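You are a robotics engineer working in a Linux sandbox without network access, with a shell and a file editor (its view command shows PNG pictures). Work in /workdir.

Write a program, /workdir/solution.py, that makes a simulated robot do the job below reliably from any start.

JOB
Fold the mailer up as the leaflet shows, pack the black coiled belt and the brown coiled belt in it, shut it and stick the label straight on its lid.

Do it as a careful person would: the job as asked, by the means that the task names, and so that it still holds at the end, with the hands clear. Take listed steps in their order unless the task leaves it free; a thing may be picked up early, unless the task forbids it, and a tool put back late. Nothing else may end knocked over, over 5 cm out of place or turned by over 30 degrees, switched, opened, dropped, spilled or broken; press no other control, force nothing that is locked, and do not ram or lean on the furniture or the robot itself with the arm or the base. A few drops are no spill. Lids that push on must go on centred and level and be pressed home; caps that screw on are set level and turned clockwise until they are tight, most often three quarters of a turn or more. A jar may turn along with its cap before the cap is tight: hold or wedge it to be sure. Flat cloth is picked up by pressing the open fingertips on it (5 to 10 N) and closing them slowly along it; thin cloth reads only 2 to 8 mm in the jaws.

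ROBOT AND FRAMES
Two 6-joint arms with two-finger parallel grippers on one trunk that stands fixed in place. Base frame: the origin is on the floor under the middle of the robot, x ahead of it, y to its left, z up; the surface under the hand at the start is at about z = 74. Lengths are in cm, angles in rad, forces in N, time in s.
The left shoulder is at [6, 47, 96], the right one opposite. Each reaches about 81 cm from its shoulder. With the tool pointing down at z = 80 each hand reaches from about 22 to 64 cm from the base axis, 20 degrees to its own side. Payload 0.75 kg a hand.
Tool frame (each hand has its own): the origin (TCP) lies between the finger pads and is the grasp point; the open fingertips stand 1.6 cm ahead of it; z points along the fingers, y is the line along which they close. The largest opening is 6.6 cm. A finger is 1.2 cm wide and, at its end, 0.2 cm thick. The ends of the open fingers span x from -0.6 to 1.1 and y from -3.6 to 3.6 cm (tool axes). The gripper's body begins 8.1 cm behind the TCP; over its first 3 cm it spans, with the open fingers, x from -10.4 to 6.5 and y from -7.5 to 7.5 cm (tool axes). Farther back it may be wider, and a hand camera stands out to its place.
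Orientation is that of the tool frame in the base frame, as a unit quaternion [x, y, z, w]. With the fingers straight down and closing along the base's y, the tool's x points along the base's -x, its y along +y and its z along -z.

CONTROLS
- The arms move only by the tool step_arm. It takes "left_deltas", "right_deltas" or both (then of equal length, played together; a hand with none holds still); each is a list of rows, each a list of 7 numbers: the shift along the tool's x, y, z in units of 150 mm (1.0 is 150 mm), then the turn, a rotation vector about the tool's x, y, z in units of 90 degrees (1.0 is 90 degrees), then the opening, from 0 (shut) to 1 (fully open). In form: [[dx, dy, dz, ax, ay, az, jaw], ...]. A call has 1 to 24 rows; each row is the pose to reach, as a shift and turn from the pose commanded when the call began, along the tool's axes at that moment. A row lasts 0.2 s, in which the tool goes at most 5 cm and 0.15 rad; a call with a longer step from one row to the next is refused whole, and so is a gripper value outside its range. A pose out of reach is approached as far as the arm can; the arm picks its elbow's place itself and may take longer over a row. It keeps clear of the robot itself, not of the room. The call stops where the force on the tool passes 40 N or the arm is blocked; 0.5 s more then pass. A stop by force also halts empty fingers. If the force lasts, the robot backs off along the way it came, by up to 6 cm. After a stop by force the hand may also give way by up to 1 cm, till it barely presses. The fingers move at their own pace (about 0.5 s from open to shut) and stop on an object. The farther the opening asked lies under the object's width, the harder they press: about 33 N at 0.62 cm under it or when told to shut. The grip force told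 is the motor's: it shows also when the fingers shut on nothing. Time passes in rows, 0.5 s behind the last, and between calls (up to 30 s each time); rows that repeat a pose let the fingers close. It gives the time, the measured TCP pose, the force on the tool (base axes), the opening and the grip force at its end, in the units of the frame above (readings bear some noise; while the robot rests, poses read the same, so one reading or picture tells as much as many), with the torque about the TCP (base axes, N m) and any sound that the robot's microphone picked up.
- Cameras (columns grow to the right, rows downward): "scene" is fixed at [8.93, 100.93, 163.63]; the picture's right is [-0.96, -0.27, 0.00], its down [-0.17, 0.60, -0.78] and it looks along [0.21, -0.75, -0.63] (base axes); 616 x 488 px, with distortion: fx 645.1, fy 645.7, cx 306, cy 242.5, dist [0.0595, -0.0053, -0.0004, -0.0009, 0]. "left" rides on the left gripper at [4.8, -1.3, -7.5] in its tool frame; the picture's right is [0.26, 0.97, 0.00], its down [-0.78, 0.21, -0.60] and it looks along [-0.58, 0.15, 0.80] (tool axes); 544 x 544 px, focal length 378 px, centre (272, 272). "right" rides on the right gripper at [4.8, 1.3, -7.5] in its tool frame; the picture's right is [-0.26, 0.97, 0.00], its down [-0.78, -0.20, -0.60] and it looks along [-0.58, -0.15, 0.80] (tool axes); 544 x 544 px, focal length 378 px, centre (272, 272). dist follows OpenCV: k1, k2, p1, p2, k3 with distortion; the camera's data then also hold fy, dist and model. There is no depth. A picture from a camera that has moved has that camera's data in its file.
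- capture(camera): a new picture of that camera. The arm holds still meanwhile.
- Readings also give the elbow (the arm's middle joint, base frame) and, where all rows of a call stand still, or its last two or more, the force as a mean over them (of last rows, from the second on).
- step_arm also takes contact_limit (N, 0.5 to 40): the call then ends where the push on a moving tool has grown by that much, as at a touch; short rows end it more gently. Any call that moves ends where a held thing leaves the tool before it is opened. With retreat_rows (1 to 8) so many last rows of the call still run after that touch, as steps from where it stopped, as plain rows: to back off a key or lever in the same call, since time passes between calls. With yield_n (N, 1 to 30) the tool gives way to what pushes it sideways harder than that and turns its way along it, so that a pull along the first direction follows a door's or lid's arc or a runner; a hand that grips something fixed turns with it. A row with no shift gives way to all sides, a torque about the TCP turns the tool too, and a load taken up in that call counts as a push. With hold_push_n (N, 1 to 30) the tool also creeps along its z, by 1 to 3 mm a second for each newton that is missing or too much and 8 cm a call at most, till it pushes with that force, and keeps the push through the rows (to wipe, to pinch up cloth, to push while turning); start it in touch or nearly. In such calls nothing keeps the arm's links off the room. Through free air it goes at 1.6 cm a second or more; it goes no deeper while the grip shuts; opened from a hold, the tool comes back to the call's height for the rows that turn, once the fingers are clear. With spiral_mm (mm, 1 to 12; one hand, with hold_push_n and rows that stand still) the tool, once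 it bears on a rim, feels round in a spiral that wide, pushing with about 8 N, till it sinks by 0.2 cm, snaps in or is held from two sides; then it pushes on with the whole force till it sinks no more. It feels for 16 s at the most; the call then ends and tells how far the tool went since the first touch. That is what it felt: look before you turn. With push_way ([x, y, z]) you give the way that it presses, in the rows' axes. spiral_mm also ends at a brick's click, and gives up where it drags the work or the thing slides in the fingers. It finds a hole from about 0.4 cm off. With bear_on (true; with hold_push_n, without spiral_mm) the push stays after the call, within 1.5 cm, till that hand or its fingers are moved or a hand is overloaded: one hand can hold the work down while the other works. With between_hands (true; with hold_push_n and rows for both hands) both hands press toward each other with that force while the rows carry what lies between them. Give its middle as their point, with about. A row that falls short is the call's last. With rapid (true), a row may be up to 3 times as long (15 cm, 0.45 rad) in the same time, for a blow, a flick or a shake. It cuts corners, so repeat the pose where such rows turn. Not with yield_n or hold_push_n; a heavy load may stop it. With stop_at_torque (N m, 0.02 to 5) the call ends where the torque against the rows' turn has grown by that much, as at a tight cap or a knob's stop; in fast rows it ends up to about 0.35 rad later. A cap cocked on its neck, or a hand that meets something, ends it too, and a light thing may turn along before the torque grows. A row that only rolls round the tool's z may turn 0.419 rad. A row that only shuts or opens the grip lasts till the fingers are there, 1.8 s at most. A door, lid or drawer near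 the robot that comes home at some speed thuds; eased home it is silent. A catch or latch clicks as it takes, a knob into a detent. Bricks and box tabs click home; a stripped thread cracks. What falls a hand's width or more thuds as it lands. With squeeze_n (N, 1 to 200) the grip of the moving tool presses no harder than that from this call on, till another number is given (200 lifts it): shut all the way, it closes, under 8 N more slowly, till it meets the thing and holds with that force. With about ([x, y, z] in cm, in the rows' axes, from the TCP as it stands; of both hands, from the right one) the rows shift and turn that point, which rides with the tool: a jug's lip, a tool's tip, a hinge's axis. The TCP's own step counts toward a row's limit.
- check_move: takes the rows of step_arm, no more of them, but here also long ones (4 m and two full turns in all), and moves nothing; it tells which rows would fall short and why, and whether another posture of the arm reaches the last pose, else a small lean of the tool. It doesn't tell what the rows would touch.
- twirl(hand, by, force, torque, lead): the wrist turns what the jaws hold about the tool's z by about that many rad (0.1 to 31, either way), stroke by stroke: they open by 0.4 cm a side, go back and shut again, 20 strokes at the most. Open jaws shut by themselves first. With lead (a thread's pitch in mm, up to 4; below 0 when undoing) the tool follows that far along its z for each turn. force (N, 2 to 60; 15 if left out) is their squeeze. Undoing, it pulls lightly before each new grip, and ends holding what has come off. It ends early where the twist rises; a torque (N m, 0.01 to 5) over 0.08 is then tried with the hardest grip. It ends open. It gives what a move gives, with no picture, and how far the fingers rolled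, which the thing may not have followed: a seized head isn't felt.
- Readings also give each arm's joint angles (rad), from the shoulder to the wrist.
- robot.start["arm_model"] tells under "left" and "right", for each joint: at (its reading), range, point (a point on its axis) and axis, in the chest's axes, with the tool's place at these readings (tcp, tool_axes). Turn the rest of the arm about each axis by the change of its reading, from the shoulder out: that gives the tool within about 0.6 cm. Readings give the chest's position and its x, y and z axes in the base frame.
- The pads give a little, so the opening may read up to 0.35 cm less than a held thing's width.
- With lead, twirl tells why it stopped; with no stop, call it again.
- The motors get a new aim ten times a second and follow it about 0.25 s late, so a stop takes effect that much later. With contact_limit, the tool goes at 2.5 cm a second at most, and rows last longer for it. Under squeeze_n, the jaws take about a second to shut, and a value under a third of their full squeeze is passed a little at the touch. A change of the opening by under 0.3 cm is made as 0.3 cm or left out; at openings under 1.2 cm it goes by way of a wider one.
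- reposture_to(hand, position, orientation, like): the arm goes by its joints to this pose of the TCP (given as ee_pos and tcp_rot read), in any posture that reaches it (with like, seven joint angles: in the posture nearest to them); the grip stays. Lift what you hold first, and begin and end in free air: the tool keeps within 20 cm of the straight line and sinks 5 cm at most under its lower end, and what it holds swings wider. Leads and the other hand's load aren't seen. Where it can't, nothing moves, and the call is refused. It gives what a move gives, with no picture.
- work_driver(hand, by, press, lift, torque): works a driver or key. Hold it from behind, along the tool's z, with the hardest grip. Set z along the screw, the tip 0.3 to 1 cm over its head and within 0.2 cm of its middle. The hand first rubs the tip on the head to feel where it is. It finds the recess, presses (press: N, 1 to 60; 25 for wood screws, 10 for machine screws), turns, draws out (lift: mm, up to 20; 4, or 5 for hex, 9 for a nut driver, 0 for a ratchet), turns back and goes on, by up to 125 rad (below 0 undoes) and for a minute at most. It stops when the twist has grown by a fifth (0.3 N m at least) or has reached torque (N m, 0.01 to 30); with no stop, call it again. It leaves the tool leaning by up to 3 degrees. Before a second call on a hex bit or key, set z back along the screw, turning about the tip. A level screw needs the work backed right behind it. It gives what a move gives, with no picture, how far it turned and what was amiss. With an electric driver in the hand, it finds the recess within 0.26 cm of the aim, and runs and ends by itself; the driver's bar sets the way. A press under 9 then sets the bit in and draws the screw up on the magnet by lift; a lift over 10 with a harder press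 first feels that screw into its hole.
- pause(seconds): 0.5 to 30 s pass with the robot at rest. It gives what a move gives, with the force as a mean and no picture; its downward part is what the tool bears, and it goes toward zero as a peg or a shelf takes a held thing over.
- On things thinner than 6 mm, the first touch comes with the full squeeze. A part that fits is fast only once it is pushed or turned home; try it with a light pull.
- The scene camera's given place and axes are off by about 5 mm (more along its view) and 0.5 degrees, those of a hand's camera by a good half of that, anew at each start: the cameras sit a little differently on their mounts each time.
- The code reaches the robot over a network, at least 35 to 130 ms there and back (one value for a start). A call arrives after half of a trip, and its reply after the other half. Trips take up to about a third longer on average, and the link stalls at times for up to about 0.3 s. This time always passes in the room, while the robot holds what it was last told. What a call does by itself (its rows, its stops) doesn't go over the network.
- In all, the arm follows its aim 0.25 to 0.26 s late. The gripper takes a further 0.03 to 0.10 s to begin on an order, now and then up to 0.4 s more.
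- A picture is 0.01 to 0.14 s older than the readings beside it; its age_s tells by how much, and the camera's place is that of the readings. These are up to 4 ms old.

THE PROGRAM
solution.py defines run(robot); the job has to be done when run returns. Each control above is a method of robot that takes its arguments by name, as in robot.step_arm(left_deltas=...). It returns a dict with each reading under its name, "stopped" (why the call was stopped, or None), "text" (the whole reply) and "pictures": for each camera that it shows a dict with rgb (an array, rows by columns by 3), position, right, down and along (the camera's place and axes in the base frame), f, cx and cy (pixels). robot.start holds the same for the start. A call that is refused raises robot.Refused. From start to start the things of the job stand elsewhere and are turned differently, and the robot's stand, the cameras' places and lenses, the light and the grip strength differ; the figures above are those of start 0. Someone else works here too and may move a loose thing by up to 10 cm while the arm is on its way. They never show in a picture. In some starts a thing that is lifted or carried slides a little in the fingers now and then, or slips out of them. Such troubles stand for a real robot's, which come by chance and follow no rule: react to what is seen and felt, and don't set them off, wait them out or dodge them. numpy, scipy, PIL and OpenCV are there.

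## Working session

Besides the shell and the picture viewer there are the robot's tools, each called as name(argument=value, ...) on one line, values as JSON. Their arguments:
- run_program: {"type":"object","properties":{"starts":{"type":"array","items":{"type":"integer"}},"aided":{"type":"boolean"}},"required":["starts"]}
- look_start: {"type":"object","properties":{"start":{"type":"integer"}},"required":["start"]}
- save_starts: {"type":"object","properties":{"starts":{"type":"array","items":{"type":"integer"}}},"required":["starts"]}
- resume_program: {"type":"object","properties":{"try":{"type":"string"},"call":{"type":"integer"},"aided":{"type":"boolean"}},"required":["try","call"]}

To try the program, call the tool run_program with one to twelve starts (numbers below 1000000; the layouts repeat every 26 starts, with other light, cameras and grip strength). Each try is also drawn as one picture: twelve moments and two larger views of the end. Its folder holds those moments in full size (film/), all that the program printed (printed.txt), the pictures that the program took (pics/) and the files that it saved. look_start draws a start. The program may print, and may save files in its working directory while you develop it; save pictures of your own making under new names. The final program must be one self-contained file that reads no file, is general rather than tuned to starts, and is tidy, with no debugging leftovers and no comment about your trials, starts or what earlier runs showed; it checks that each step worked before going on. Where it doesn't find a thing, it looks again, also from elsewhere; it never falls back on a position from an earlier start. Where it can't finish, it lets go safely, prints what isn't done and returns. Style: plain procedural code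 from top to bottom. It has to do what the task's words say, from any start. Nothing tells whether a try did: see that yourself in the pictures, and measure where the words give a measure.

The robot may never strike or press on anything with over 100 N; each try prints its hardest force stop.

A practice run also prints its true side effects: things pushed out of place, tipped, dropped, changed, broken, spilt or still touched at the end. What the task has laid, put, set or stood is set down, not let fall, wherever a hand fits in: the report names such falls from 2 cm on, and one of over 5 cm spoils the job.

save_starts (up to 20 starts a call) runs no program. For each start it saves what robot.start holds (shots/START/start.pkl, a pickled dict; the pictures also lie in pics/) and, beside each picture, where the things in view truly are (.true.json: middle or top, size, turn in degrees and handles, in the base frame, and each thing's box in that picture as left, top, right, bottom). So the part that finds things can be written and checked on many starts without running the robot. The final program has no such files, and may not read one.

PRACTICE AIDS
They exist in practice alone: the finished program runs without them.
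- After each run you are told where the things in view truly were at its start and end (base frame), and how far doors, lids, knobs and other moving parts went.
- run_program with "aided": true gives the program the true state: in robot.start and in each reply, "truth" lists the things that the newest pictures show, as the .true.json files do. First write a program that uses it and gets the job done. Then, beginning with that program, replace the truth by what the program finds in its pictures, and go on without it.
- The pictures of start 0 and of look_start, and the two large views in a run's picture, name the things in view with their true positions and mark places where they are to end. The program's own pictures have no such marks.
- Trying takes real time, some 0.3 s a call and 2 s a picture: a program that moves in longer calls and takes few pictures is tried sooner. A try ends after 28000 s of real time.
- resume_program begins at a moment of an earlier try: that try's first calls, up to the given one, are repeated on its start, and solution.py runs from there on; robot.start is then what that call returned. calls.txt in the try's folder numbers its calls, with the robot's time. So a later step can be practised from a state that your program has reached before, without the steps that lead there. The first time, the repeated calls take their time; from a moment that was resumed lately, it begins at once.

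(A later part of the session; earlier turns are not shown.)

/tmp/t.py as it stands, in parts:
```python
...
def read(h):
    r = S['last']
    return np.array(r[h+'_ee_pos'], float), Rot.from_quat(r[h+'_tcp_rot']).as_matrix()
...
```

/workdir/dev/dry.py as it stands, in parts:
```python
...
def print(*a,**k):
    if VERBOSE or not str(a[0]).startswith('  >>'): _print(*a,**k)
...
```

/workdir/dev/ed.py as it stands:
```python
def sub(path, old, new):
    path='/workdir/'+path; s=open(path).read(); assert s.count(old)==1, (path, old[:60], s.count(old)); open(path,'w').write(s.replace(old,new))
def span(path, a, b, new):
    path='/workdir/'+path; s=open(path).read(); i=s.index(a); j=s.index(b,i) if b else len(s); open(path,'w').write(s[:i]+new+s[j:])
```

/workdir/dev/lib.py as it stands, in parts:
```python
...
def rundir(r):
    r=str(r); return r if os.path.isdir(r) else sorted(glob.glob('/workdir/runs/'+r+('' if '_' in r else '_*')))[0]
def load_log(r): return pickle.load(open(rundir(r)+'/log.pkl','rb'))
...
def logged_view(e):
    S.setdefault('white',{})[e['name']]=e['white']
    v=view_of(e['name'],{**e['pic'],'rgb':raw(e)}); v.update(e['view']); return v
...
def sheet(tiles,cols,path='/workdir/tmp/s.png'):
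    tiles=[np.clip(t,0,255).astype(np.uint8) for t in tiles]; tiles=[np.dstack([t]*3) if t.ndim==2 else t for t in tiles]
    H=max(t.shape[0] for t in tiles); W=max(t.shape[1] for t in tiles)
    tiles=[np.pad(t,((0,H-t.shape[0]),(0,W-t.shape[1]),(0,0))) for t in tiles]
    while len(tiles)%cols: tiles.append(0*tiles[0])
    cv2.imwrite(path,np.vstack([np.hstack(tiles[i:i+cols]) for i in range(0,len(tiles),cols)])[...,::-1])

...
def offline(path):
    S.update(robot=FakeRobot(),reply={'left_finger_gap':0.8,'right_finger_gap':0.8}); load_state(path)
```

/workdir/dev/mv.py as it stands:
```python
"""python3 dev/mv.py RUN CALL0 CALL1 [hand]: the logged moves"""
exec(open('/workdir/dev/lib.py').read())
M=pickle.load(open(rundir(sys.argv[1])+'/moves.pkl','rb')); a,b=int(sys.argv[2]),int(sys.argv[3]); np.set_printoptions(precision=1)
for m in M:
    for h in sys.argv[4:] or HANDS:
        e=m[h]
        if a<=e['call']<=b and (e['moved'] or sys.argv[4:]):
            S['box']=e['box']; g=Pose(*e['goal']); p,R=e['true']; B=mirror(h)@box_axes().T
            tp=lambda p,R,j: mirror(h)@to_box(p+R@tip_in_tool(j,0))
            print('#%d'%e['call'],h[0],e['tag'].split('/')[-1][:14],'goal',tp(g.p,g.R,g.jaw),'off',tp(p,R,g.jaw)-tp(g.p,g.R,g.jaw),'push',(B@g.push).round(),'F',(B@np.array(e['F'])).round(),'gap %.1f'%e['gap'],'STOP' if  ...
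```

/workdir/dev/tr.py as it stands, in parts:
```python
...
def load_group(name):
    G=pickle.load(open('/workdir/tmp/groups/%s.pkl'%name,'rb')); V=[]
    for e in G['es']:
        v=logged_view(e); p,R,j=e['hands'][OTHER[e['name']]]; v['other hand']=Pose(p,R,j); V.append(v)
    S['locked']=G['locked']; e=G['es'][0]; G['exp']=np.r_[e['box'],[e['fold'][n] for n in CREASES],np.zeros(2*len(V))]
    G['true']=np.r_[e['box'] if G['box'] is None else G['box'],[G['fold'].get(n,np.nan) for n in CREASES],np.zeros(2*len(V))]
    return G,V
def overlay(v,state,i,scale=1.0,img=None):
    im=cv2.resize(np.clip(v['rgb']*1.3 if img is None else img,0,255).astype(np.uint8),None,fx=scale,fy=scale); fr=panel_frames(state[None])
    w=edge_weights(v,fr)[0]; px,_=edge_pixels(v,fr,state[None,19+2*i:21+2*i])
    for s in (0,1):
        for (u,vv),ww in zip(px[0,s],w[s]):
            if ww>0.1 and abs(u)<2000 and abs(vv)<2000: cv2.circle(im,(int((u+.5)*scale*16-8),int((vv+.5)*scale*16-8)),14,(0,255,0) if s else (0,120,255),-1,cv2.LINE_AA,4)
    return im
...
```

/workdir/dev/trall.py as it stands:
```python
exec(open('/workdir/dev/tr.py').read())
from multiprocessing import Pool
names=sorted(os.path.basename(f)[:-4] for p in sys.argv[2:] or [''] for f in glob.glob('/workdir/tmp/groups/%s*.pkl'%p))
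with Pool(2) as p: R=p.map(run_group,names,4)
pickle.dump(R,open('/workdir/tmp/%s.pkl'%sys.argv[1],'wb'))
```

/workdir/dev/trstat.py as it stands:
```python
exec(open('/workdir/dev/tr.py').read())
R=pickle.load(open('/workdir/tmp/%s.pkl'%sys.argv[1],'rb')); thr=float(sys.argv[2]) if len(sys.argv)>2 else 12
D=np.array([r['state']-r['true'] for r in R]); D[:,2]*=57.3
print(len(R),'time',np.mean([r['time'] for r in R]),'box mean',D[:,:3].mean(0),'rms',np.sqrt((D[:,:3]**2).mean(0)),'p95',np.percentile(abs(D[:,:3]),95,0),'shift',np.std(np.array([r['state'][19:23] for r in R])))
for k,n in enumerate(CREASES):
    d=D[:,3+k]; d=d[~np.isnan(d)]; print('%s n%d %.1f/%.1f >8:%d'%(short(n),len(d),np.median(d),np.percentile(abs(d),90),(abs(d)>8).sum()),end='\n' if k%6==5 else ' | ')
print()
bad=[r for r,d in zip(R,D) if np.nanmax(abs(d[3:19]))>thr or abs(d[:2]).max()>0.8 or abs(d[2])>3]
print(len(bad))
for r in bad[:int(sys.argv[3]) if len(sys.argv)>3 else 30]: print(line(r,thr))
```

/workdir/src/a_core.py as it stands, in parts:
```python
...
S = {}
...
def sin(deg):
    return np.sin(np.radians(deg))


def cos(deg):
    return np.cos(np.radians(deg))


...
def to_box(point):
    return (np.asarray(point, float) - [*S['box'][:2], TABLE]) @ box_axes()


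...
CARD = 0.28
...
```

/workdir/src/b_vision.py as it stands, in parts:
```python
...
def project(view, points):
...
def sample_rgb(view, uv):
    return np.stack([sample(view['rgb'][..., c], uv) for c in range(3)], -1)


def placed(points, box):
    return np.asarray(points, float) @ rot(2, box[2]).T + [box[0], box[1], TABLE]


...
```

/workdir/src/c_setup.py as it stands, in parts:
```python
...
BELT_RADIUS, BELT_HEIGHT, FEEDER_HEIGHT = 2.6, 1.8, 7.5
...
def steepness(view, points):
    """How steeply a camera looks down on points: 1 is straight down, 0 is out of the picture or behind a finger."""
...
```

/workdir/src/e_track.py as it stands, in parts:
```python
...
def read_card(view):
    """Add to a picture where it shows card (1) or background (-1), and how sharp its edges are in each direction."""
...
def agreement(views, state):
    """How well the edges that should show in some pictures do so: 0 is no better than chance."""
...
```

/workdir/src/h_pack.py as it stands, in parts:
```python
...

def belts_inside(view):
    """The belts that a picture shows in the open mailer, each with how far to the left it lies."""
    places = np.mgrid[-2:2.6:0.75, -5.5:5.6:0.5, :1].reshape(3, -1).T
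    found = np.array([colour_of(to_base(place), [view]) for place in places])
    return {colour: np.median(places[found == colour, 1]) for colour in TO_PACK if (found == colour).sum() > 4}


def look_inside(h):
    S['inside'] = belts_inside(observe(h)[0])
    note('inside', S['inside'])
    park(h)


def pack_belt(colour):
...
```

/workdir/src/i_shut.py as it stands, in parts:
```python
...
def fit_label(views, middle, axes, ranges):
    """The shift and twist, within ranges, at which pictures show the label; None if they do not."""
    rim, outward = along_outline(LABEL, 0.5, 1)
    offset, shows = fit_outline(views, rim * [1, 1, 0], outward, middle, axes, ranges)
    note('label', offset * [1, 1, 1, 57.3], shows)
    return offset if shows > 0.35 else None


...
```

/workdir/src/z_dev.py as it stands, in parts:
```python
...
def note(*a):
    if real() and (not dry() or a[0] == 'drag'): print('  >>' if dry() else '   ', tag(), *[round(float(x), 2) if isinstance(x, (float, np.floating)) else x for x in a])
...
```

View /workdir/tmp/s.png

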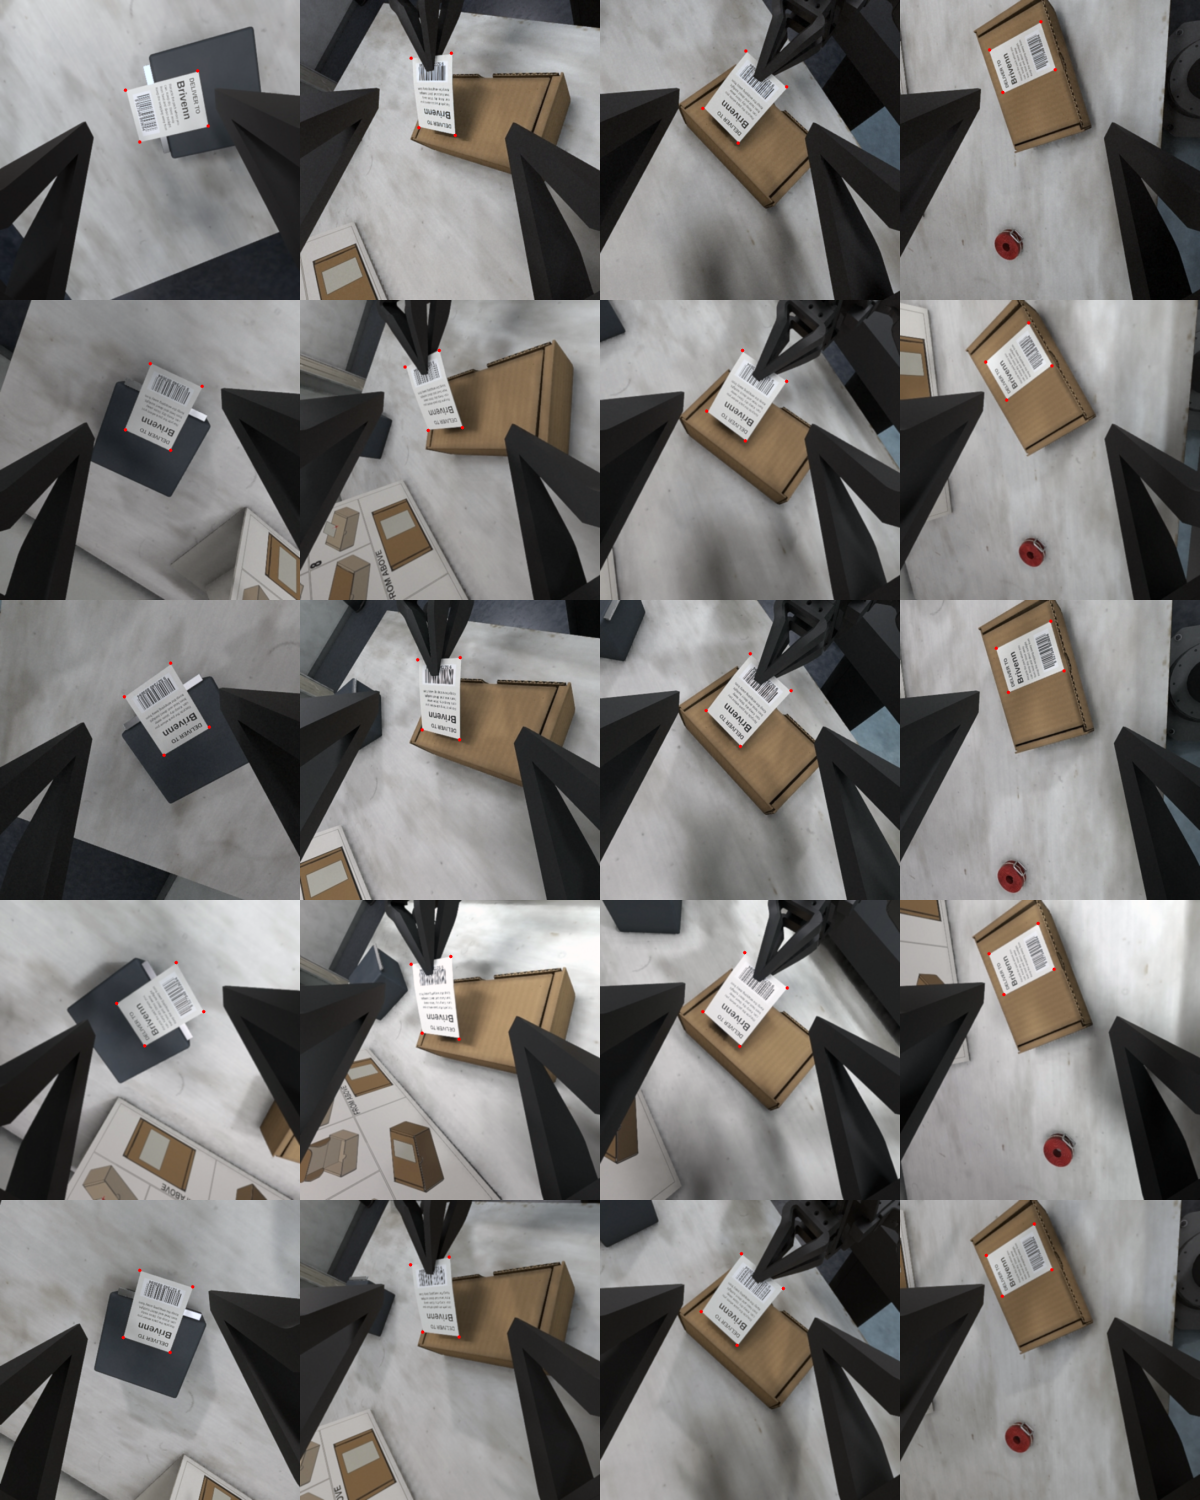

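```bash
cd /workdir && export OMP_NUM_THREADS=1 OPENBLAS_NUM_THREADS=1; sed -i 's/return offset if shows > 0.35 else None/return offset if shows > 0.5 else None/' src/i_shut.py; cat > tmp/l2.py <<'E'
exec(open('/workdir/dev/lib.py').read())
import builtins; print=builtins.print
tiles=[]
for r,cs in [('080_start117',[453,474]),('080_start122',[432,451]),('080_start125',[653,673]),('080_start127',[402,420]),('080_start123',[484,540])]:
    L=load_log(r); d=rundir(r); states=sorted(int(os.path.basename(f)[1:-4]) for f in glob.glob(d+'/s*.pkl'))
    for e in L:
        if e['call'] in cs:
            offline(d+'/s%d.pkl'%[s for s in states if s>=e['call']][0]); v=logged_view(e)
            x,y=np.mgrid[7:-8:-0.06,10:-10:-0.06]; P=placed(np.dstack([x,y,0*x+2.08]),S['box'])
            im=sample_rgb(v,project(v,P)); tiles.append(255*(im/255)**0.6)
            for t in e['truth']:
                if t['name']=='coiled belt' and abs(to_box(t['centre'])[:2]).max()<7:
                    c=to_box(np.array(t['centre'])+[*S['gauge'][:2],0]); ring=placed([[c[0]+1.8*cos(a),c[1]+1.8*sin(a),2.08] for a in range(0,360,15)],S['box'])
                    print(r,e['call'],c,np.median(sample_rgb(v,project(v,ring)),0),'card',np.median(sample_rgb(v,project(v,placed([[0,y,0.3] for y in range(-7,0)],S['box']))),0))
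sheet(tiles,4)
E
python3 tmp/l2.py
```

```text
080_start117 453 [1.09 3.43 1.2 ] [17.29 16.97 16.84] card [63.84 51.05 36.62]
080_start117 474 [1.31 4.2  1.2 ] [14.88 13.27 13.96] card [39.56 27.35 21.72]
080_start117 474 [ 1.89 -2.83  1.2 ] [21.42 12.61  8.52] card [39.56 27.35 21.72]
080_start122 432 [0.5  3.16 1.2 ] [26.89 26.21 26.42] card [95.81 79.4  60.28]
080_start122 451 [0.65 3.95 1.2 ] [26.01 24.99 25.31] card [69.51 51.19 43.74]
080_start122 451 [ 0.77 -2.9   1.2 ] [43.91 28.3  21.76] card [69.51 51.19 43.74]
080_start125 653 [-0.06  2.91  1.2 ] [53.03 53.75 57.82] card [116.85  97.01  74.25]
080_start125 673 [0.   3.64 1.2 ] [50.62 51.37 55.43] card [76.92 56.41 48.96]
080_start125 673 [ 0.59 -3.22  1.2 ] [52.03 35.9  29.42] card [76.92 56.41 48.96]
080_start127 402 [0.95 3.17 1.2 ] [20.76 19.52 19.61] card [65.57 54.1  39.37]
080_start127 420 [1.01 3.58 1.2 ] [17.86 16.3  16.8 ] card [45.74 34.23 28.34]
080_start127 420 [ 0.93 -3.07  1.2 ] [36.29 23.52 15.73] card [45.74 34.23 28.34]
080_start123 484 [1.2 3.3 1.2] [20.18 21.17 22.2 ] card [51.15 41.39 28.62]
080_start123 540 [1.13 3.42 1.2 ] [19.03 19.63 20.58] card [30.78 20.81 17.17]
080_start123 540 [ 1.4  -3.27  1.2 ] [27.76 16.64 11.92] card [30.78 20.81 17.17]
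```

View /workdir/tmp/s.png

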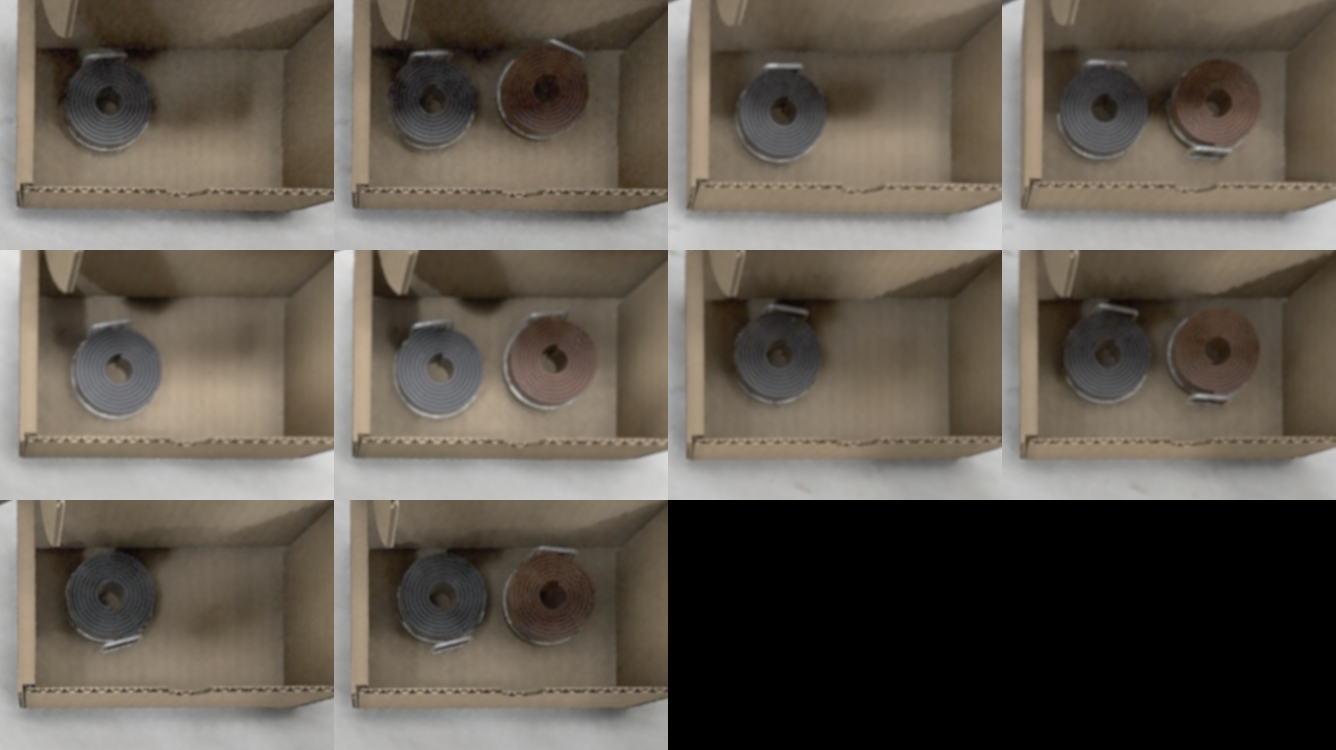

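```bash
cd /workdir && export OMP_NUM_THREADS=1 OPENBLAS_NUM_THREADS=1; python3 - <<'E'
exec(open('dev/ed.py').read())
span('src/h_pack.py','def belts_inside(view):','def look_inside','''def belts_inside(view):
    """The belts that a picture shows in the open mailer, each with how far to the left it lies."""
    ring = np.array([[r * cos(a), r * sin(a), CARD + BELT_HEIGHT] for a in range(0, 360, 15) for r in (1.2, 2.1)])
    places = np.mgrid[-2.5:2.6:0.5, -5.5:5.6:0.25, :1].reshape(3, -1).T
    rings = placed(places[:, None] + ring, S['box'])
    red, green, blue = np.log(sample_rgb(view, project(view, rings)) + 1).transpose(2, 0, 1)
    hues = {'black': red - blue < 0.25, 'brown': red - green > 0.11 + 0.66 * (green - blue)}
    shares = {colour: (hue * (steepness(view, rings) > 0)).mean(1) for colour, hue in hues.items()}
    note('shares', {colour: round(share.max(), 2) for colour, share in shares.items()})
    return {colour: places[share.argmax(), 1] for colour, share in shares.items() if share.max() > 0.6}


''')
E
cat > tmp/l2.py <<'E'
exec(open('/workdir/dev/lib.py').read())
import builtins; print=builtins.print
for r in ['080_start117','080_start122','080_start125','080_start127','080_start123']:
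    L=load_log(r); d=rundir(r); states=sorted(int(os.path.basename(f)[1:-4]) for f in glob.glob(d+'/s*.pkl'))
    es=[e for e in L if e['tag']=='pack_belts/pack_belt' or e['tag'].endswith('make_room_to_finish')]
    for e in es[-6::2]:
        offline(d+'/s%d.pkl'%[s for s in states if s>=e['call']][0]); v=logged_view(e)
        print('   inside',e['call'],e['name'],{k:round(float(y),1) for k,y in belts_inside(v).items()},'true',[to_box(t['centre'])[:2].round(1).tolist() for t in e['truth'] if t['name']=='coiled belt' and abs(to_box(t['centre'])[:2]).max()<7])
E
python3 tmp/l2.py | sed 's/np.float64//g'; ls tmp/r2.pkl
```

```text
    belts_inside shares {'black': (0.0), 'brown': (0.19)}
   inside 436 left {} true []
    belts_inside shares {'black': (1.0), 'brown': (0.42)}
   inside 453 left {'black': 3.2} true [[1.0, 3.6]]
    belts_inside shares {'black': (0.98), 'brown': (0.96)}
   inside 474 left {'black': 4.0, 'brown': -2.8} true [[1.2, 4.4], [1.8, -2.6]]
    belts_inside shares {'black': (0.0), 'brown': (0.04)}
   inside 415 left {} true []
    belts_inside shares {'black': (1.0), 'brown': (0.15)}
   inside 432 left {'black': 3.0} true [[0.3, 3.4]]
    belts_inside shares {'black': (1.0), 'brown': (1.0)}
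   inside 451 left {'black': 3.8, 'brown': -2.8} true [[0.5, 4.2], [0.6, -2.6]]
    belts_inside shares {'black': (0.0), 'brown': (0.1)}
   inside 636 left {} true []
    belts_inside shares {'black': (1.0), 'brown': (0.06)}
   inside 653 left {'black': 2.8} true [[-0.1, 3.1]]
    belts_inside shares {'black': (1.0), 'brown': (1.0)}
   inside 673 left {'black': 3.5, 'brown': -3.5} true [[-0.1, 3.8], [0.5, -3.0]]
    belts_inside shares {'black': (0.0), 'brown': (0.0)}
   inside 383 left {} true []
    belts_inside shares {'black': (0.96), 'brown': (0.29)}
   inside 402 left {'black': 3.5} true [[1.0, 3.1]]
    belts_inside shares {'black': (0.96), 'brown': (1.0)}
   inside 420 left {'black': 3.5, 'brown': -2.8} true [[1.1, 3.5], [1.0, -3.1]]
    belts_inside shares {'black': (0.0), 'brown': (0.04)}
   inside 465 left {} true []
    belts_inside shares {'black': (1.0), 'brown': (0.17)}
   inside 484 left {'black': 3.0} true [[0.8, 3.5]]
    belts_inside shares {'black': (1.0), 'brown': (1.0)}
   inside 540 left {'black': 3.2, 'brown': -3.0} true [[0.7, 3.6], [1.0, -3.1]]ls: cannot access 'tmp/r2.pkl': No such file or directory
```

```bash
cd /workdir && export OMP_NUM_THREADS=1 OPENBLAS_NUM_THREADS=1; sed -i 's/if share.max() > 0.6}/if share.max() > 0.7}/' src/h_pack.py; for r in 111 114 106 117 122; do echo == $r; grep -n "lift_side\|build_side t" runs/080_start$r/out.txt | cut -c1-170 | tail -7; done; cat > tmp/k.py <<'E'
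exec(open('/workdir/dev/lib.py').read())
import builtins; print=builtins.print
for r in sys.argv[2:]:
    M=pickle.load(open(rundir(r)+'/moves.pkl','rb')); runs=[]
    for m in M:
        e=m['left']
        if sys.argv[1] in e['tag']:
            if runs and e['call']-runs[-1][1]<4: runs[-1][1]=e['call']
            else: runs.append([e['call'],e['call'],np.round(e['box']*[1,1,57.3])])
    print(r,runs)
E
python3 tmp/k.py lift_side 080_start111 080_start114 080_start106 080_start117 080_start122 080_start123 080_start125 080_start127
```

```text
== 111
31:build_side t=731 #315 moved [0. 0. 0.] |  
32:    lift_side_wall/pry pry -0.44 50.0 -0.78
33:build_side t=784 #339 moved [-0.1 -0.1  1. ] | lt=89 li=92 rfe=83 ri=6 
35:build_side t=816 #353 moved [-0.1 -0.1 -1. ] | rfe=88 ri=6 
40:build_side t=886 #382 moved [-0.1  0.  -1. ] | ri=6 
45:build_side t=956 #411 moved [-0.1  0.  -1. ] | ri=6 
50:build_side t=1025 #440 moved [-0.1  0.   0. ] | ri=6 
== 114
33:build_side t=873 #366 moved [-0.1  0.1 -1. ] | lt=89 li=91 rfe=84 
34:    lift_side_wall/pry pry -0.11 50.0 -0.8
35:build_side t=927 #390 moved [0.1 0.6 1. ] | lt=95 li=86 rfe=75 
37:build_side t=959 #404 moved [-0.1 -0.1  0. ] | rfe=84 
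38:build_side t=981 #413 moved [0.  0.1 0. ] |  
42:build_side t=1049 #440 moved [-0.2  0.1  0. ] |  
46:build_side t=1116 #467 moved [0. 0. 0.] |  
== 106
33:build_side t=817 #352 moved [0. 0. 0.] | front=88 back=88 li=84 
36:build_side t=871 #371 moved [ 0.4 -0.2  1. ] |   tilt 1
37:build_side t=922 #388 moved [-0.1  0.2  0. ] | rw=-1  tilt 1
39:build_side t=948 #397 moved [-0.6 -0.1 -1. ] | rfe=83 
41:build_side t=969 #404 moved [ 0.2 -0.1 -0. ] |  
42:    lift_side_wall/pry pry 0.14 50.0 -1.3
43:build_side t=1022 #427 moved [0.  0.2 1. ] | rfe=86 
== 117
25:    lift_side_wall/pry pry -0.12 50.0 0.27
26:build_side t=686 #294 moved [ 0.1 -0.3 -1. ] | front=84 li=7 
29:build_side t=721 #308 moved [0.  0.1 0. ] | front=88 back=88 li=96 
31:build_side t=801 #336 moved [0.  0.1 1. ] | rfe=83 
32:    lift_side_wall/pry pry -0.11 50.0 0.25
33:build_side t=854 #360 moved [0.1 0.2 0. ] | lt=88 li=92 ri=12 
37:build_side t=888 #375 moved [-0.1 -0.1  0. ] | ri=98 
== 122
22:    lift_side_wall/pry pry -0.06 50.0 0.26
23:build_side t=651 #281 moved [ 0.2 -0.1  0. ] |  
26:build_side t=686 #295 moved [0. 0. 0.] | front=88 back=88 li=97 
28:build_side t=766 #323 moved [0. 0. 0.] | rfe=82 
29:    lift_side_wall/pry pry -0.14 50.0 0.21
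30:build_side t=820 #347 moved [0.1 0.2 1. ] | lt=89 li=91 rfe=85 ri=12 
34:build_side t=854 #362 moved [-0.1 -0.1 -1. ] | ri=96 
080_start111 [[245, 261, array([44.,  6., -3.])], [317, 333, array([37., -8.,  0.])]]
080_start114 [[302, 318, array([42.,  2., -2.])], [368, 384, array([41.,  2., -3.])]]
080_start106 [[310, 326, array([44.,  5.,  1.])], [406, 422, array([44.,  5., 17.])]]
080_start117 [[274, 290, array([42.,  3., -4.])], [338, 354, array([42.,  3., -4.])]]
080_start122 [[261, 277, array([43.,  3., -1.])], [325, 341, array([43.,  3., -1.])]]
080_start123 [[272, 288, array([40.,  5., -2.])], [345, 361, array([ 38., -15.,  -6.])]]
080_start125 [[412, 428, array([37., 10.,  3.])], [537, 553, array([34., 14., -4.])]]
080_start127 [[218, 234, array([41.,  5., -3.])], [291, 307, array([39.,  9.,  5.])]]
```

```bash
cd /workdir && export OMP_NUM_THREADS=1 OPENBLAS_NUM_THREADS=1; grep -h "lift_side_wall/pry pry" runs/0{79,80}_*/out.txt | awk '{print $3,$4,$5}' | tr '\n' ';'; echo; python3 dev/mv.py 080_start111 317 333; python3 dev/mv.py 080_start114 368 384;  python3 dev/mv.py 080_start106 406 422; python3 dev/mv.py 080_start117 338 354
```

```text
-0.13 50.0 0.25;0.09 50.0 -0.63;0.27 50.0 -0.84;-0.13 50.0 -1.04;0.08 50.0 -1.08;-0.0 50.0 -0.68;-0.02 50.0 0.26;0.14 50.0 -1.3;0.06 50.0 0.19;-0.44 50.0 -0.78;-0.04 50.0 0.27;-0.11 50.0 -0.8;-0.12 50.0 0.27;-0.11 50.0 0.25;0.13 50.0 0.09;-0.06 50.0 0.26;-0.14 50.0 0.21;0.21 50.0 0.16;-0.06 50.0 -0.66;0.01 50.0 0.2;-0.12 50.0 -0.46;-0.02 50.0 0.28;-0.01 50.0 0.2;
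#317 r touch_down goal [-2.2 19.3  1.6] off [-0.2 -0.4  0.1] push [0. 0. 0.] F [ 2. -1.  4.] gap 4.6 
#318 r touch_down goal [-2.2 19.3  0.1] off [-0.1 -0.5  0.7] push [0. 0. 0.] F [-4.  4. 25.] gap 4.6 
#319 l pry goal [-1.5  8.   4.5] off [ 0.6  0.5 -0.2] push [ -0.  -5. -20.] F [ 0.  7. 16.] gap 0.8 
#319 r pry goal [-2.2 18.4  0.7] off [-0.3 -0.3  0. ] push [  0. -12. -10.] F [-3. 13.  4.] gap 4.8 
#320 r pry goal [-2.2 17.9  1.7] off [-0.2  0.2 -0.2] push [  0. -12.   0.] F [-3. 15. -5.] gap 4.8 
#321 r pry goal [-2.2 17.5  2.7] off [-0.2  0.4 -0.2] push [  0. -12.  -2.] F [-4. 16. -2.] gap 4.8 
#322 r pry goal [-2.2 17.   3.6] off [-0.3  0.6 -0.2] push [  0. -11.  -5.] F [-5. 17.  0.] gap 4.8 
#323 r pry goal [-2.2 16.2  4.4] off [-0.7 -1.3  0.1] push [ 0. -9. -6.] F [-1. -1. -3.] gap 4.6 
#324 l pry goal [-1.5  8.   4.5] off [ 0.5  0.4 -0.2] push [  0.   0. -20.] F [ 1. -1. 22.] gap 0.8 
#324 r pry goal [-2.2 19.6  5.2] off [-0.2 -0.3  0. ] push [0. 0. 0.] F [ 5. -3. -2.] gap 4.6 
#325 r travel goal [-2.2 19.1  5.3] off [-0.2 -0.4  0.2] push [0. 0. 0.] F [ 1. -1.  2.] gap 6.6 
#326 r touch_down goal [-2.2 19.1  3.5] off [-0.2 -0.4  0.1] push [0. 0. 0.] F [0. 0. 3.] gap 6.6 
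#327 r touch_down goal [-2.2 19.1  1.9] off [-0.1 -0.2  0.7] push [0. 0. 0.] F [-11.  10.  26.] gap 6.5 
#328 r scoop goal [-2.2 15.1  4.9] off [-0.1 -0.1  0.1] push [0. 0. 0.] F [-1.  3. -5.] gap 6.6 
#329 r lift_side_wall goal [-2.2  4.6  9.3] off [-0.4 -0.1 -0.1] push [-0. -1. -5.] F [-4.  4.  1.] gap 6.6 
#330 r lift_side_wall goal [-2.2  4.3  7.7] off [0.1 0.  0.4] push [-0.  2. -4.] F [-3.  2. 14.] gap 6.5 
#332 r lift_side_wall goal [-2.2 11.7  8.5] off [-0.5 -0.8  0.4] push [ 0. -5.  0.] F [ 1. -1.  2.] gap 6.6 
#333 r let_go goal [-2.8 16.2 13.8] off [-0.2 -0.2  0.1] push [0. 0. 0.] F [ 5. -2. -2.] gap 6.6 
#368 r touch_down goal [-2.2 19.3  1.6] off [-0.   0.   0.1] push [0. 0. 0.] F [-0. -0.  2.] gap 4.7 
#369 r touch_down goal [-2.2 19.3  0.1] off [-0.3 -0.   0.3] push [0. 0. 0.] F [-2.  2. 10.] gap 4.7 
#370 l pry goal [-1.2  8.3  4.5] off [ 0.2 -0.   0.1] push [ -0.  -5. -20.] F [-1.  6. 15.] gap 0.9 
#370 r pry goal [-2.2 18.4  0.4] off [-0.1 -0.   0.1] push [  0. -12. -10.] F [-2. 11.  0.] gap 4.9 
#371 r pry goal [-2.2 18.2  1.5] off [ 0.2  0.1 -0.1] push [  0. -12.   0.] F [ 0. 11. -3.] gap 5.0 
#372 r pry goal [-2.2 17.8  2.5] off [ 0.2  0.2 -0. ] push [  0. -12.  -2.] F [-2. 11. -2.] gap 4.9 
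#373 r pry goal [-2.2 17.2  3.5] off [ 0.2  0.4 -0.2] push [  0. -11.  -5.] F [-3. 13.  1.] gap 4.9 
#374 r pry goal [-2.2 16.5  4.3] off [-0.9 -1.3  0.1] push [ 0. -9. -6.] F [-0. -1. -4.] gap 4.7 
#375 l pry goal [-1.2  8.3  4.5] off [ 0.2 -0.1  0. ] push [  0.   0. -20.] F [ 3. -3. 20.] gap 0.9 
#375 r pry goal [-2.2 19.6  4.9] off [-0.   0.1  0. ] push [0. 0. 0.] F [ 5. -4. -3.] gap 4.7 
#376 r travel goal [-2.2 19.1  5.3] off [-0.3 -0.   0. ] push [0. 0. 0.] F [ 4. -2. -3.] gap 6.6 
#377 r touch_down goal [-2.2 19.1  3.5] off [-0.1 -0.   0.2] push [0. 0. 0.] F [-2.  2.  2.] gap 6.6 
#378 r touch_down goal [-2.2 19.1  1.9] off [ 0.1 -0.1  0.3] push [0. 0. 0.] F [-7.  8. 14.] gap 6.6 
#379 r scoop goal [-2.2 15.1  4.9] off [-0.3 -0.1  0. ] push [0. 0. 0.] F [-1. -1. -4.] gap 6.6 
#380 r lift_side_wall goal [-2.2  4.6  9.3] off [-0.5  0.1 -0.5] push [-0. -1. -5.] F [-2.  4.  2.] gap 6.6 
#381 r lift_side_wall goal [-2.2  4.3  7.7] off [-0.2  0.1 -0. ] push [ 0.  2. -4.] F [-3.  2. 10.] gap 6.5 
#383 r lift_side_wall goal [-2.2 11.7  8.5] off [-0.7 -0.6  0.3] push [-0. -5.  0.] F [ 4. -4. -4.] gap 6.6 
#384 r let_go goal [-2.8 16.2 13.8] off [-0.2 -0.1 -0.2] push [0. 0. 0.] F [ 4. -3. -3.] gap 6.6 
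#406 r touch_down goal [-2.2 19.3  1.6] off [-0.2 -0.2  0.1] push [0. 0. 0.] F [-1.  1.  2.] gap 4.5 
#407 r touch_down goal [-2.2 19.3  0.1] off [-0.3 -0.2  0.2] push [0. 0. 0.] F [-7.  3.  6.] gap 4.5 
#408 l pry goal [-1.4  8.4  4.5] off [ 0.1 -0.1 -0.1] push [ -0.  -5. -20.] F [ 2.  4. 11.] gap 0.9 
#408 r pry goal [-2.2 18.4  0.2] off [-0.1  0.2  0. ] push [  0. -12. -10.] F [-8. 13.  8.] gap 4.6 
#409 r pry goal [-2.2 18.4  1.4] off [ 0.1  0.1 -0.1] push [  0. -12.   0.] F [-1. 11. -4.] gap 4.7 
#410 r pry goal [-2.2 18.1  2.5] off [0.2 0.2 0. ] push [  0. -12.  -2.] F [ 1. 10. -2.] gap 4.6 
#411 r pry goal [-2.2 17.4  3.5] off [0.1 0.2 0.1] push [  0. -11.  -5.] F [-1.  8.  0.] gap 4.6 
#412 r pry goal [-2.2 16.6  4.4] off [-0.9 -1.9 -0.2] push [ 0. -9. -6.] F [ 1.  1. -3.] gap 4.5 
#413 l pry goal [-1.4  8.4  4.5] off [ 0.   0.1 -0.1] push [  0.   0. -20.] F [ 1. -0. 19.] gap 0.8 
#413 r pry goal [-2.2 19.6  4.7] off [-0.1 -0.1 -0.1] push [0. 0. 0.] F [10. -3. -2.] gap 4.5 
#414 r travel goal [-2.2 19.1  5.3] off [-0.1 -0.1  0.1] push [0. 0. 0.] F [1. 0. 2.] gap 6.6 
#415 r touch_down goal [-2.2 19.1  3.5] off [-0.2 -0.1  0.2] push [0. 0. 0.] F [-6.  1.  3.] gap 6.6 
#416 r touch_down goal [-2.2 19.1  1.9] off [ 0.  -0.1  0.3] push [0. 0. 0.] F [-4.  1.  2.] gap 6.6 
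#417 r scoop goal [-2.2 15.1  4.9] off [ 0.1  0.2 -0.1] push [0. 0. 0.] F [ 1.  1. -4.] gap 6.6 
#418 r lift_side_wall goal [-2.2  4.6  9.3] off [-0.1  0.3  0. ] push [ 0. -1. -5.] F [-8.  6.  7.] gap 6.5 
#419 r lift_side_wall goal [-2.2  4.3  7.7] off [-0.   0.2  0.1] push [ 0.  2. -4.] F [-4.  2. 11.] gap 6.5 
#421 r lift_side_wall goal [-2.2 11.7  8.5] off [-0.7 -1.3  0.4] push [-0. -5.  0.] F [-7.  1.  1.] gap 6.6 
#422 r let_go goal [-2.8 16.2 13.8] off [0.  0.2 0. ] push [0. 0. 0.] F [ 8. -1. -3.] gap 6.6 
#338 r touch_down goal [-2.2 19.3  1.6] off [-0.4  0.2 -0. ] push [0. 0. 0.] F [-1.  2.  2.] gap 4.7 
#339 r touch_down goal [-2.2 19.3  0.1] off [-0.4  0.2  0.2] push [0. 0. 0.] F [-6.  6. 11.] gap 4.7 
#340 l pry goal [-1.1  8.2  4.5] off [ 0.3  0.2 -0.1] push [ -0.  -5. -20.] F [-3.  8. 18.] gap 0.8 
#340 r pry goal [-2.2 18.4  0.3] off [-0.1 -0.   0.1] push [  0. -12. -10.] F [-4. 14.  1.] gap 4.8 
#341 r pry goal [-2.2 18.2  1.4] off [ 0.1  0.2 -0.3] push [  0. -12.   0.] F [-1. 12. -4.] gap 4.9 
#342 r pry goal [-2.2 17.8  2.5] off [ 0.2  0.3 -0.1] push [  0. -12.  -2.] F [-2. 13. -1.] gap 4.8 
#343 r pry goal [-2.2 17.2  3.4] off [ 0.2  0.5 -0.3] push [  0. -11.  -5.] F [-3. 14.  0.] gap 4.8 
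#344 r pry goal [-2.2 16.5  4.3] off [ 0.2  0.7 -0.2] push [ 0. -9. -6.] F [-5. 15.  4.] gap 4.8 
#345 l pry goal [-1.1  8.2  4.5] off [ 0.4  0.3 -0.1] push [  0.   0. -20.] F [ 2. -1. 24.] gap 0.8 
#345 r pry goal [-2.2 19.6  4.8] off [-0.  -0.2 -0.1] push [0. 0. 0.] F [ 5. -5. -3.] gap 4.7 
#346 r travel goal [-2.2 19.1  5.3] off [-0.2 -0.2  0.1] push [0. 0. 0.] F [ 4. -3. -3.] gap 6.6 
#347 r touch_down goal [-2.2 19.1  3.5] off [-0.1 -0.2  0.2] push [0. 0. 0.] F [-2.  1.  2.] gap 6.6 
#348 r touch_down goal [-2.2 19.1  1.9] off [-0.  -0.1  0.3] push [0. 0. 0.] F [-8.  6. 10.] gap 6.6 
#349 r scoop goal [-2.2 15.1  4.9] off [ 0.   0.  -0.2] push [0. 0. 0.] F [-1.  2. -4.] gap 6.6 
#350 r lift_side_wall goal [-2.2  4.6  9.3] off [0.1 0.1 0.1] push [ 0. -1. -5.] F [-3.  6.  8.] gap 6.5 
#351 r lift_side_wall goal [-2.2  4.3  7.7] off [0.1 0.  0.1] push [ 0.  2. -4.] F [-1.  0.  9.] gap 6.5 
#353 r lift_side_wall goal [-2.2 11.7  8.5] off [-0.4 -0.6  0.3] push [-0. -5.  0.] F [ 5. -4. -3.] gap 6.6 
#354 r let_go goal [-2.8 16.2 13.8] off [ 0.  -0.3  0.1] push [0. 0. 0.] F [ 4. -4. -3.] gap 6.6 
```

```bash
cd /workdir && export OMP_NUM_THREADS=1 OPENBLAS_NUM_THREADS=1; while pgrep -f trall.py >/dev/null; do sleep 5; done; python3 dev/trstat.py r2 10 70 | cut -c1-190
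```

```text
541 time 2.8737535022763803 box mean [-0.01  0.07 -0.12] rms [0.1  0.18 0.49] p95 [0.21 0.32 0.89] shift 1.103312444200803
front n529 0.5/1.1 >8:4 | back n518 0.4/1.3 >8:0 | lid n523 -0.6/1.7 >8:0 | tuck n427 0.3/2.2 >8:3 | lfe n424 0.1/1.9 >8:0 | lbe n422 0.1/2.6 >8:2
lw n497 -0.1/1.8 >8:10 | lo n344 0.0/0.5 >8:0 | lt n369 0.0/5.4 >8:2 | li n430 0.0/5.2 >8:10 | rfe n367 0.6/3.0 >8:8 | rbe n239 0.1/1.5 >8:4
rw n456 -0.1/1.7 >8:12 | ro n275 0.0/0.5 >8:8 | rt n285 0.1/5.6 >8:9 | ri n321 0.0/7.9 >8:31 | 
42
073-2_0098 fold_mailer/back_off sc 460 box [ 0.1  0.1 -0.2] sh [-2  1  0  1] front 50/0/-0
073-2_0255 ailer/stand_front_wall sc 426 box [ 0.1  0.1 -0.5] sh [-1  1  2  1] rfe 1/-29/1
074-22_0425 build_side sc 372 box [ 0.   0.1 -0.8] sh [ 1  0 -2  0] ri 59/25/90
074-2_0075 ar_belts_away/back_off sc 446 box [ 0.   0.1 -0.2] sh [-1 -1  0  0] front 75/0/0
074-2_0556 shut_lid/back_off sc 252 box [-0.  -0.1 -0.3] sh [1 0 0 1] tuck 92/47/90
080-106_0344 build_side sc 364 box [ 0.  -0.1 -0.5] sh [0 0 1 0] li 90/102/90
080-106_0478 build_side/take_over sc 382 box [-0.   0.2 -0.9] sh [ 3 -1  1 -1] ri 55/16/76
080-111_0339 build_side sc 465 box [0.4 0.3 0.2] sh [2 0 0 2] ri 20/6/15
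080-111_0353 build_side sc 458 box [0.4 0.3 1. ] sh [ 2  0 -1  1] ri 25/6/90
080-111_0362 back_off sc 344 box [ 0.3 -0.   0.8] sh [-1  1  0 -1] ri 90/6/6
080-111_0369 build_side/take_over sc 430 box [0.3 0.1 0.6] sh [-1 -2  0  3] ri 21/6/6
080-111_0382 build_side sc 464 box [0.4 0.3 1. ] sh [ 2  0 -1  1] ri 24/6/90
080-111_0391 back_off sc 346 box [ 0.3 -0.   0.7] sh [ 0  2  0 -1] ri 90/6/6
080-111_0398 build_side/take_over sc 428 box [0.2 0.1 0.8] sh [ 0 -3  0  3] ri 23/6/6
080-111_0411 build_side sc 467 box [0.4 0.3 1.1] sh [ 2  0 -1  2] ri 24/6/90
080-111_0420 back_off sc 349 box [ 0.2 -0.1  0.1] sh [0 1 0 0] ri 90/6/6
080-111_0427 build_side/take_over sc 431 box [0.2 0.1 1.4] sh [-1 -2  0  3] ri 22/6/6
080-111_0440 build_side sc 460 box [0.4 0.2 1.1] sh [ 2  0 -1  2] ri 22/6/90
080-111_0449 back_off sc 332 box [ 0.3 -0.1  0.2] sh [ 0  2 -1  0] ri 90/6/6
080-114_0506 ld_lid_flaps/take_over sc 347 box [-0.  -0.2  0.2] sh [ 0  3 -1  0] rfe 90/66/84 ro 90/2/90 rt 90/-0/90 ri 90/1/90
080-114_0518 fold_lid_flaps sc 273 box [-0.  -1.  -1.8] sh [-5  3 -4  1] rfe 90/69/66 ro 90/6/2 rt 90/-0/-0 ri 90/1/1
080-114_0534 ld_lid_flaps/take_over sc 316 box [-0.  -0.   0.6] sh [ 1 -1 -1  0] ro 90/0/6 rt 90/-0/-0 ri 90/1/1
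080-114_0546 fold_lid_flaps sc 310 box [-0.1 -0.   0.4] sh [ 0  0 -1  0] ro 90/1/0 rt 90/-0/-0 ri 90/1/1
080-114_0552 make_room_to_finish sc 328 box [-0.1  0.   0.7] sh [ 0  0 -1  0] ro 90/1/1 rt 90/-0/-0 ri 90/1/1
080-114_0628 shut_lid/shut_mailer sc 264 box [-0.  -0.3 -0.6] sh [ 3  1 -1  0] rfe 90/33/89 ro 90/3/1 rt 90/0/-0 ri 90/1/1
080-114_0672 shut_lid/shut_mailer sc 220 box [ 0.1 -0.1 -0. ] sh [-1  2  1 -1] rfe 90/46/33 ro 90/0/3 rt 90/0/0 ri 90/1/1
080-114_0714 shut_lid/shut_mailer sc 180 box [ 0.5  0.1 -1.9] sh [-1  1  1 -3] rfe 90/40/46 rbe 90/64/87 ro 90/0/0 rt 90/0/0 ri 90/1/1
080-117_0160 stand_front_wall sc 518 box [-0.  -0.  -0.5] sh [ 0 -1  0 -1] rbe -25/0/0
080-117_0541 stick_label/lay_label sc 173 box [-0.2 -0.2 -0.6] sh [-1  0  1  1] tuck 61/88/88
080-117_0571 stick_label sc 216 box [-0.1 -0.1 -0.7] sh [-1  1 -2  1] lw 90/100/100
080-119_0110 raise_back_wall sc 604 box [-0.1  0.2  0. ] sh [1 1 1 0] lbe 19/7/18
080-122_0486 shut_lid/shut_mailer sc 233 box [-0.1 -0.1 -0.6] sh [ 0  0 -1  0] lw 130/94/90
080-122_0498 shut_lid/shut_mailer sc 146 box [-0.   1.3 -0.1] sh [-1 -3 -1 -2] rw -15/99/99
080-122_0504 stick_label sc 291 box [ 0.   0.1 -0.7] sh [ 0 -2 -1 -1] rw 123/99/99
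080-125_0064 ar_belts_away/back_off sc 432 box [-0.1  0.2 -0. ] sh [-1 -1 -1  0] front 22/0/0
080-125_0132 raise_back_wall sc 510 box [-0.1  0.2 -0.1] sh [ 0 -1 -1 -1] front 65/0/0
080-125_0164 raise_back_wall sc 595 box [-0.  -0.  -0.5] sh [-2  1 -1  0] lbe 16/2/18
080-125_0266 stand_front_wall sc 588 box [-0.1  0.  -0. ] sh [-1  0 -1  0] rbe -21/0/0
080-125_0279 stand_front_wall sc 511 box [-0.1  0.1 -0.2] sh [ 0 -1  0  0] rfe 1/-35/0 rbe -24/0/0
080-125_0473 back_off sc 386 box [-0.  -0.  -0.5] sh [ 0  1 -1  0] lt 46/70/86 li 31/2/76
080-125_0739 stick_label/lay_label sc 173 box [-0.1 -0.1 -0.2] sh [-1  0  2  1] tuck 60/88/88
080-127_0485 stick_label/lay_label sc 173 box [-0.  -0.   0.6] sh [0 0 2 1] lw 108/97/97
```

```bash
cd /workdir && export OMP_NUM_THREADS=1 OPENBLAS_NUM_THREADS=1; cat > tmp/v.py <<'E'
exec(open('/workdir/dev/tr.py').read())
R={r['name']:r for r in pickle.load(open('/workdir/tmp/%s.pkl'%sys.argv[1],'rb'))}
tiles=[]
for n in sys.argv[2:]:
    G,V=load_group(n)
    for i,v in enumerate(V):
        read_card(v); tiles.append(cv2.resize(overlay(v,R[n]['state'],i),(340,340),interpolation=cv2.INTER_AREA))
    print(n,round(100*agreement(V,R[n]['state'])))
sheet(tiles,4)
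E
python3 tmp/v.py r2 073-2_0098 074-2_0075 080-125_0132 080-111_0362 080-122_0498 080-125_0473
```

```text
073-2_0098 31
074-2_0075 29
080-125_0132 26
080-111_0362 19
080-122_0498 6
080-125_0473 26
```

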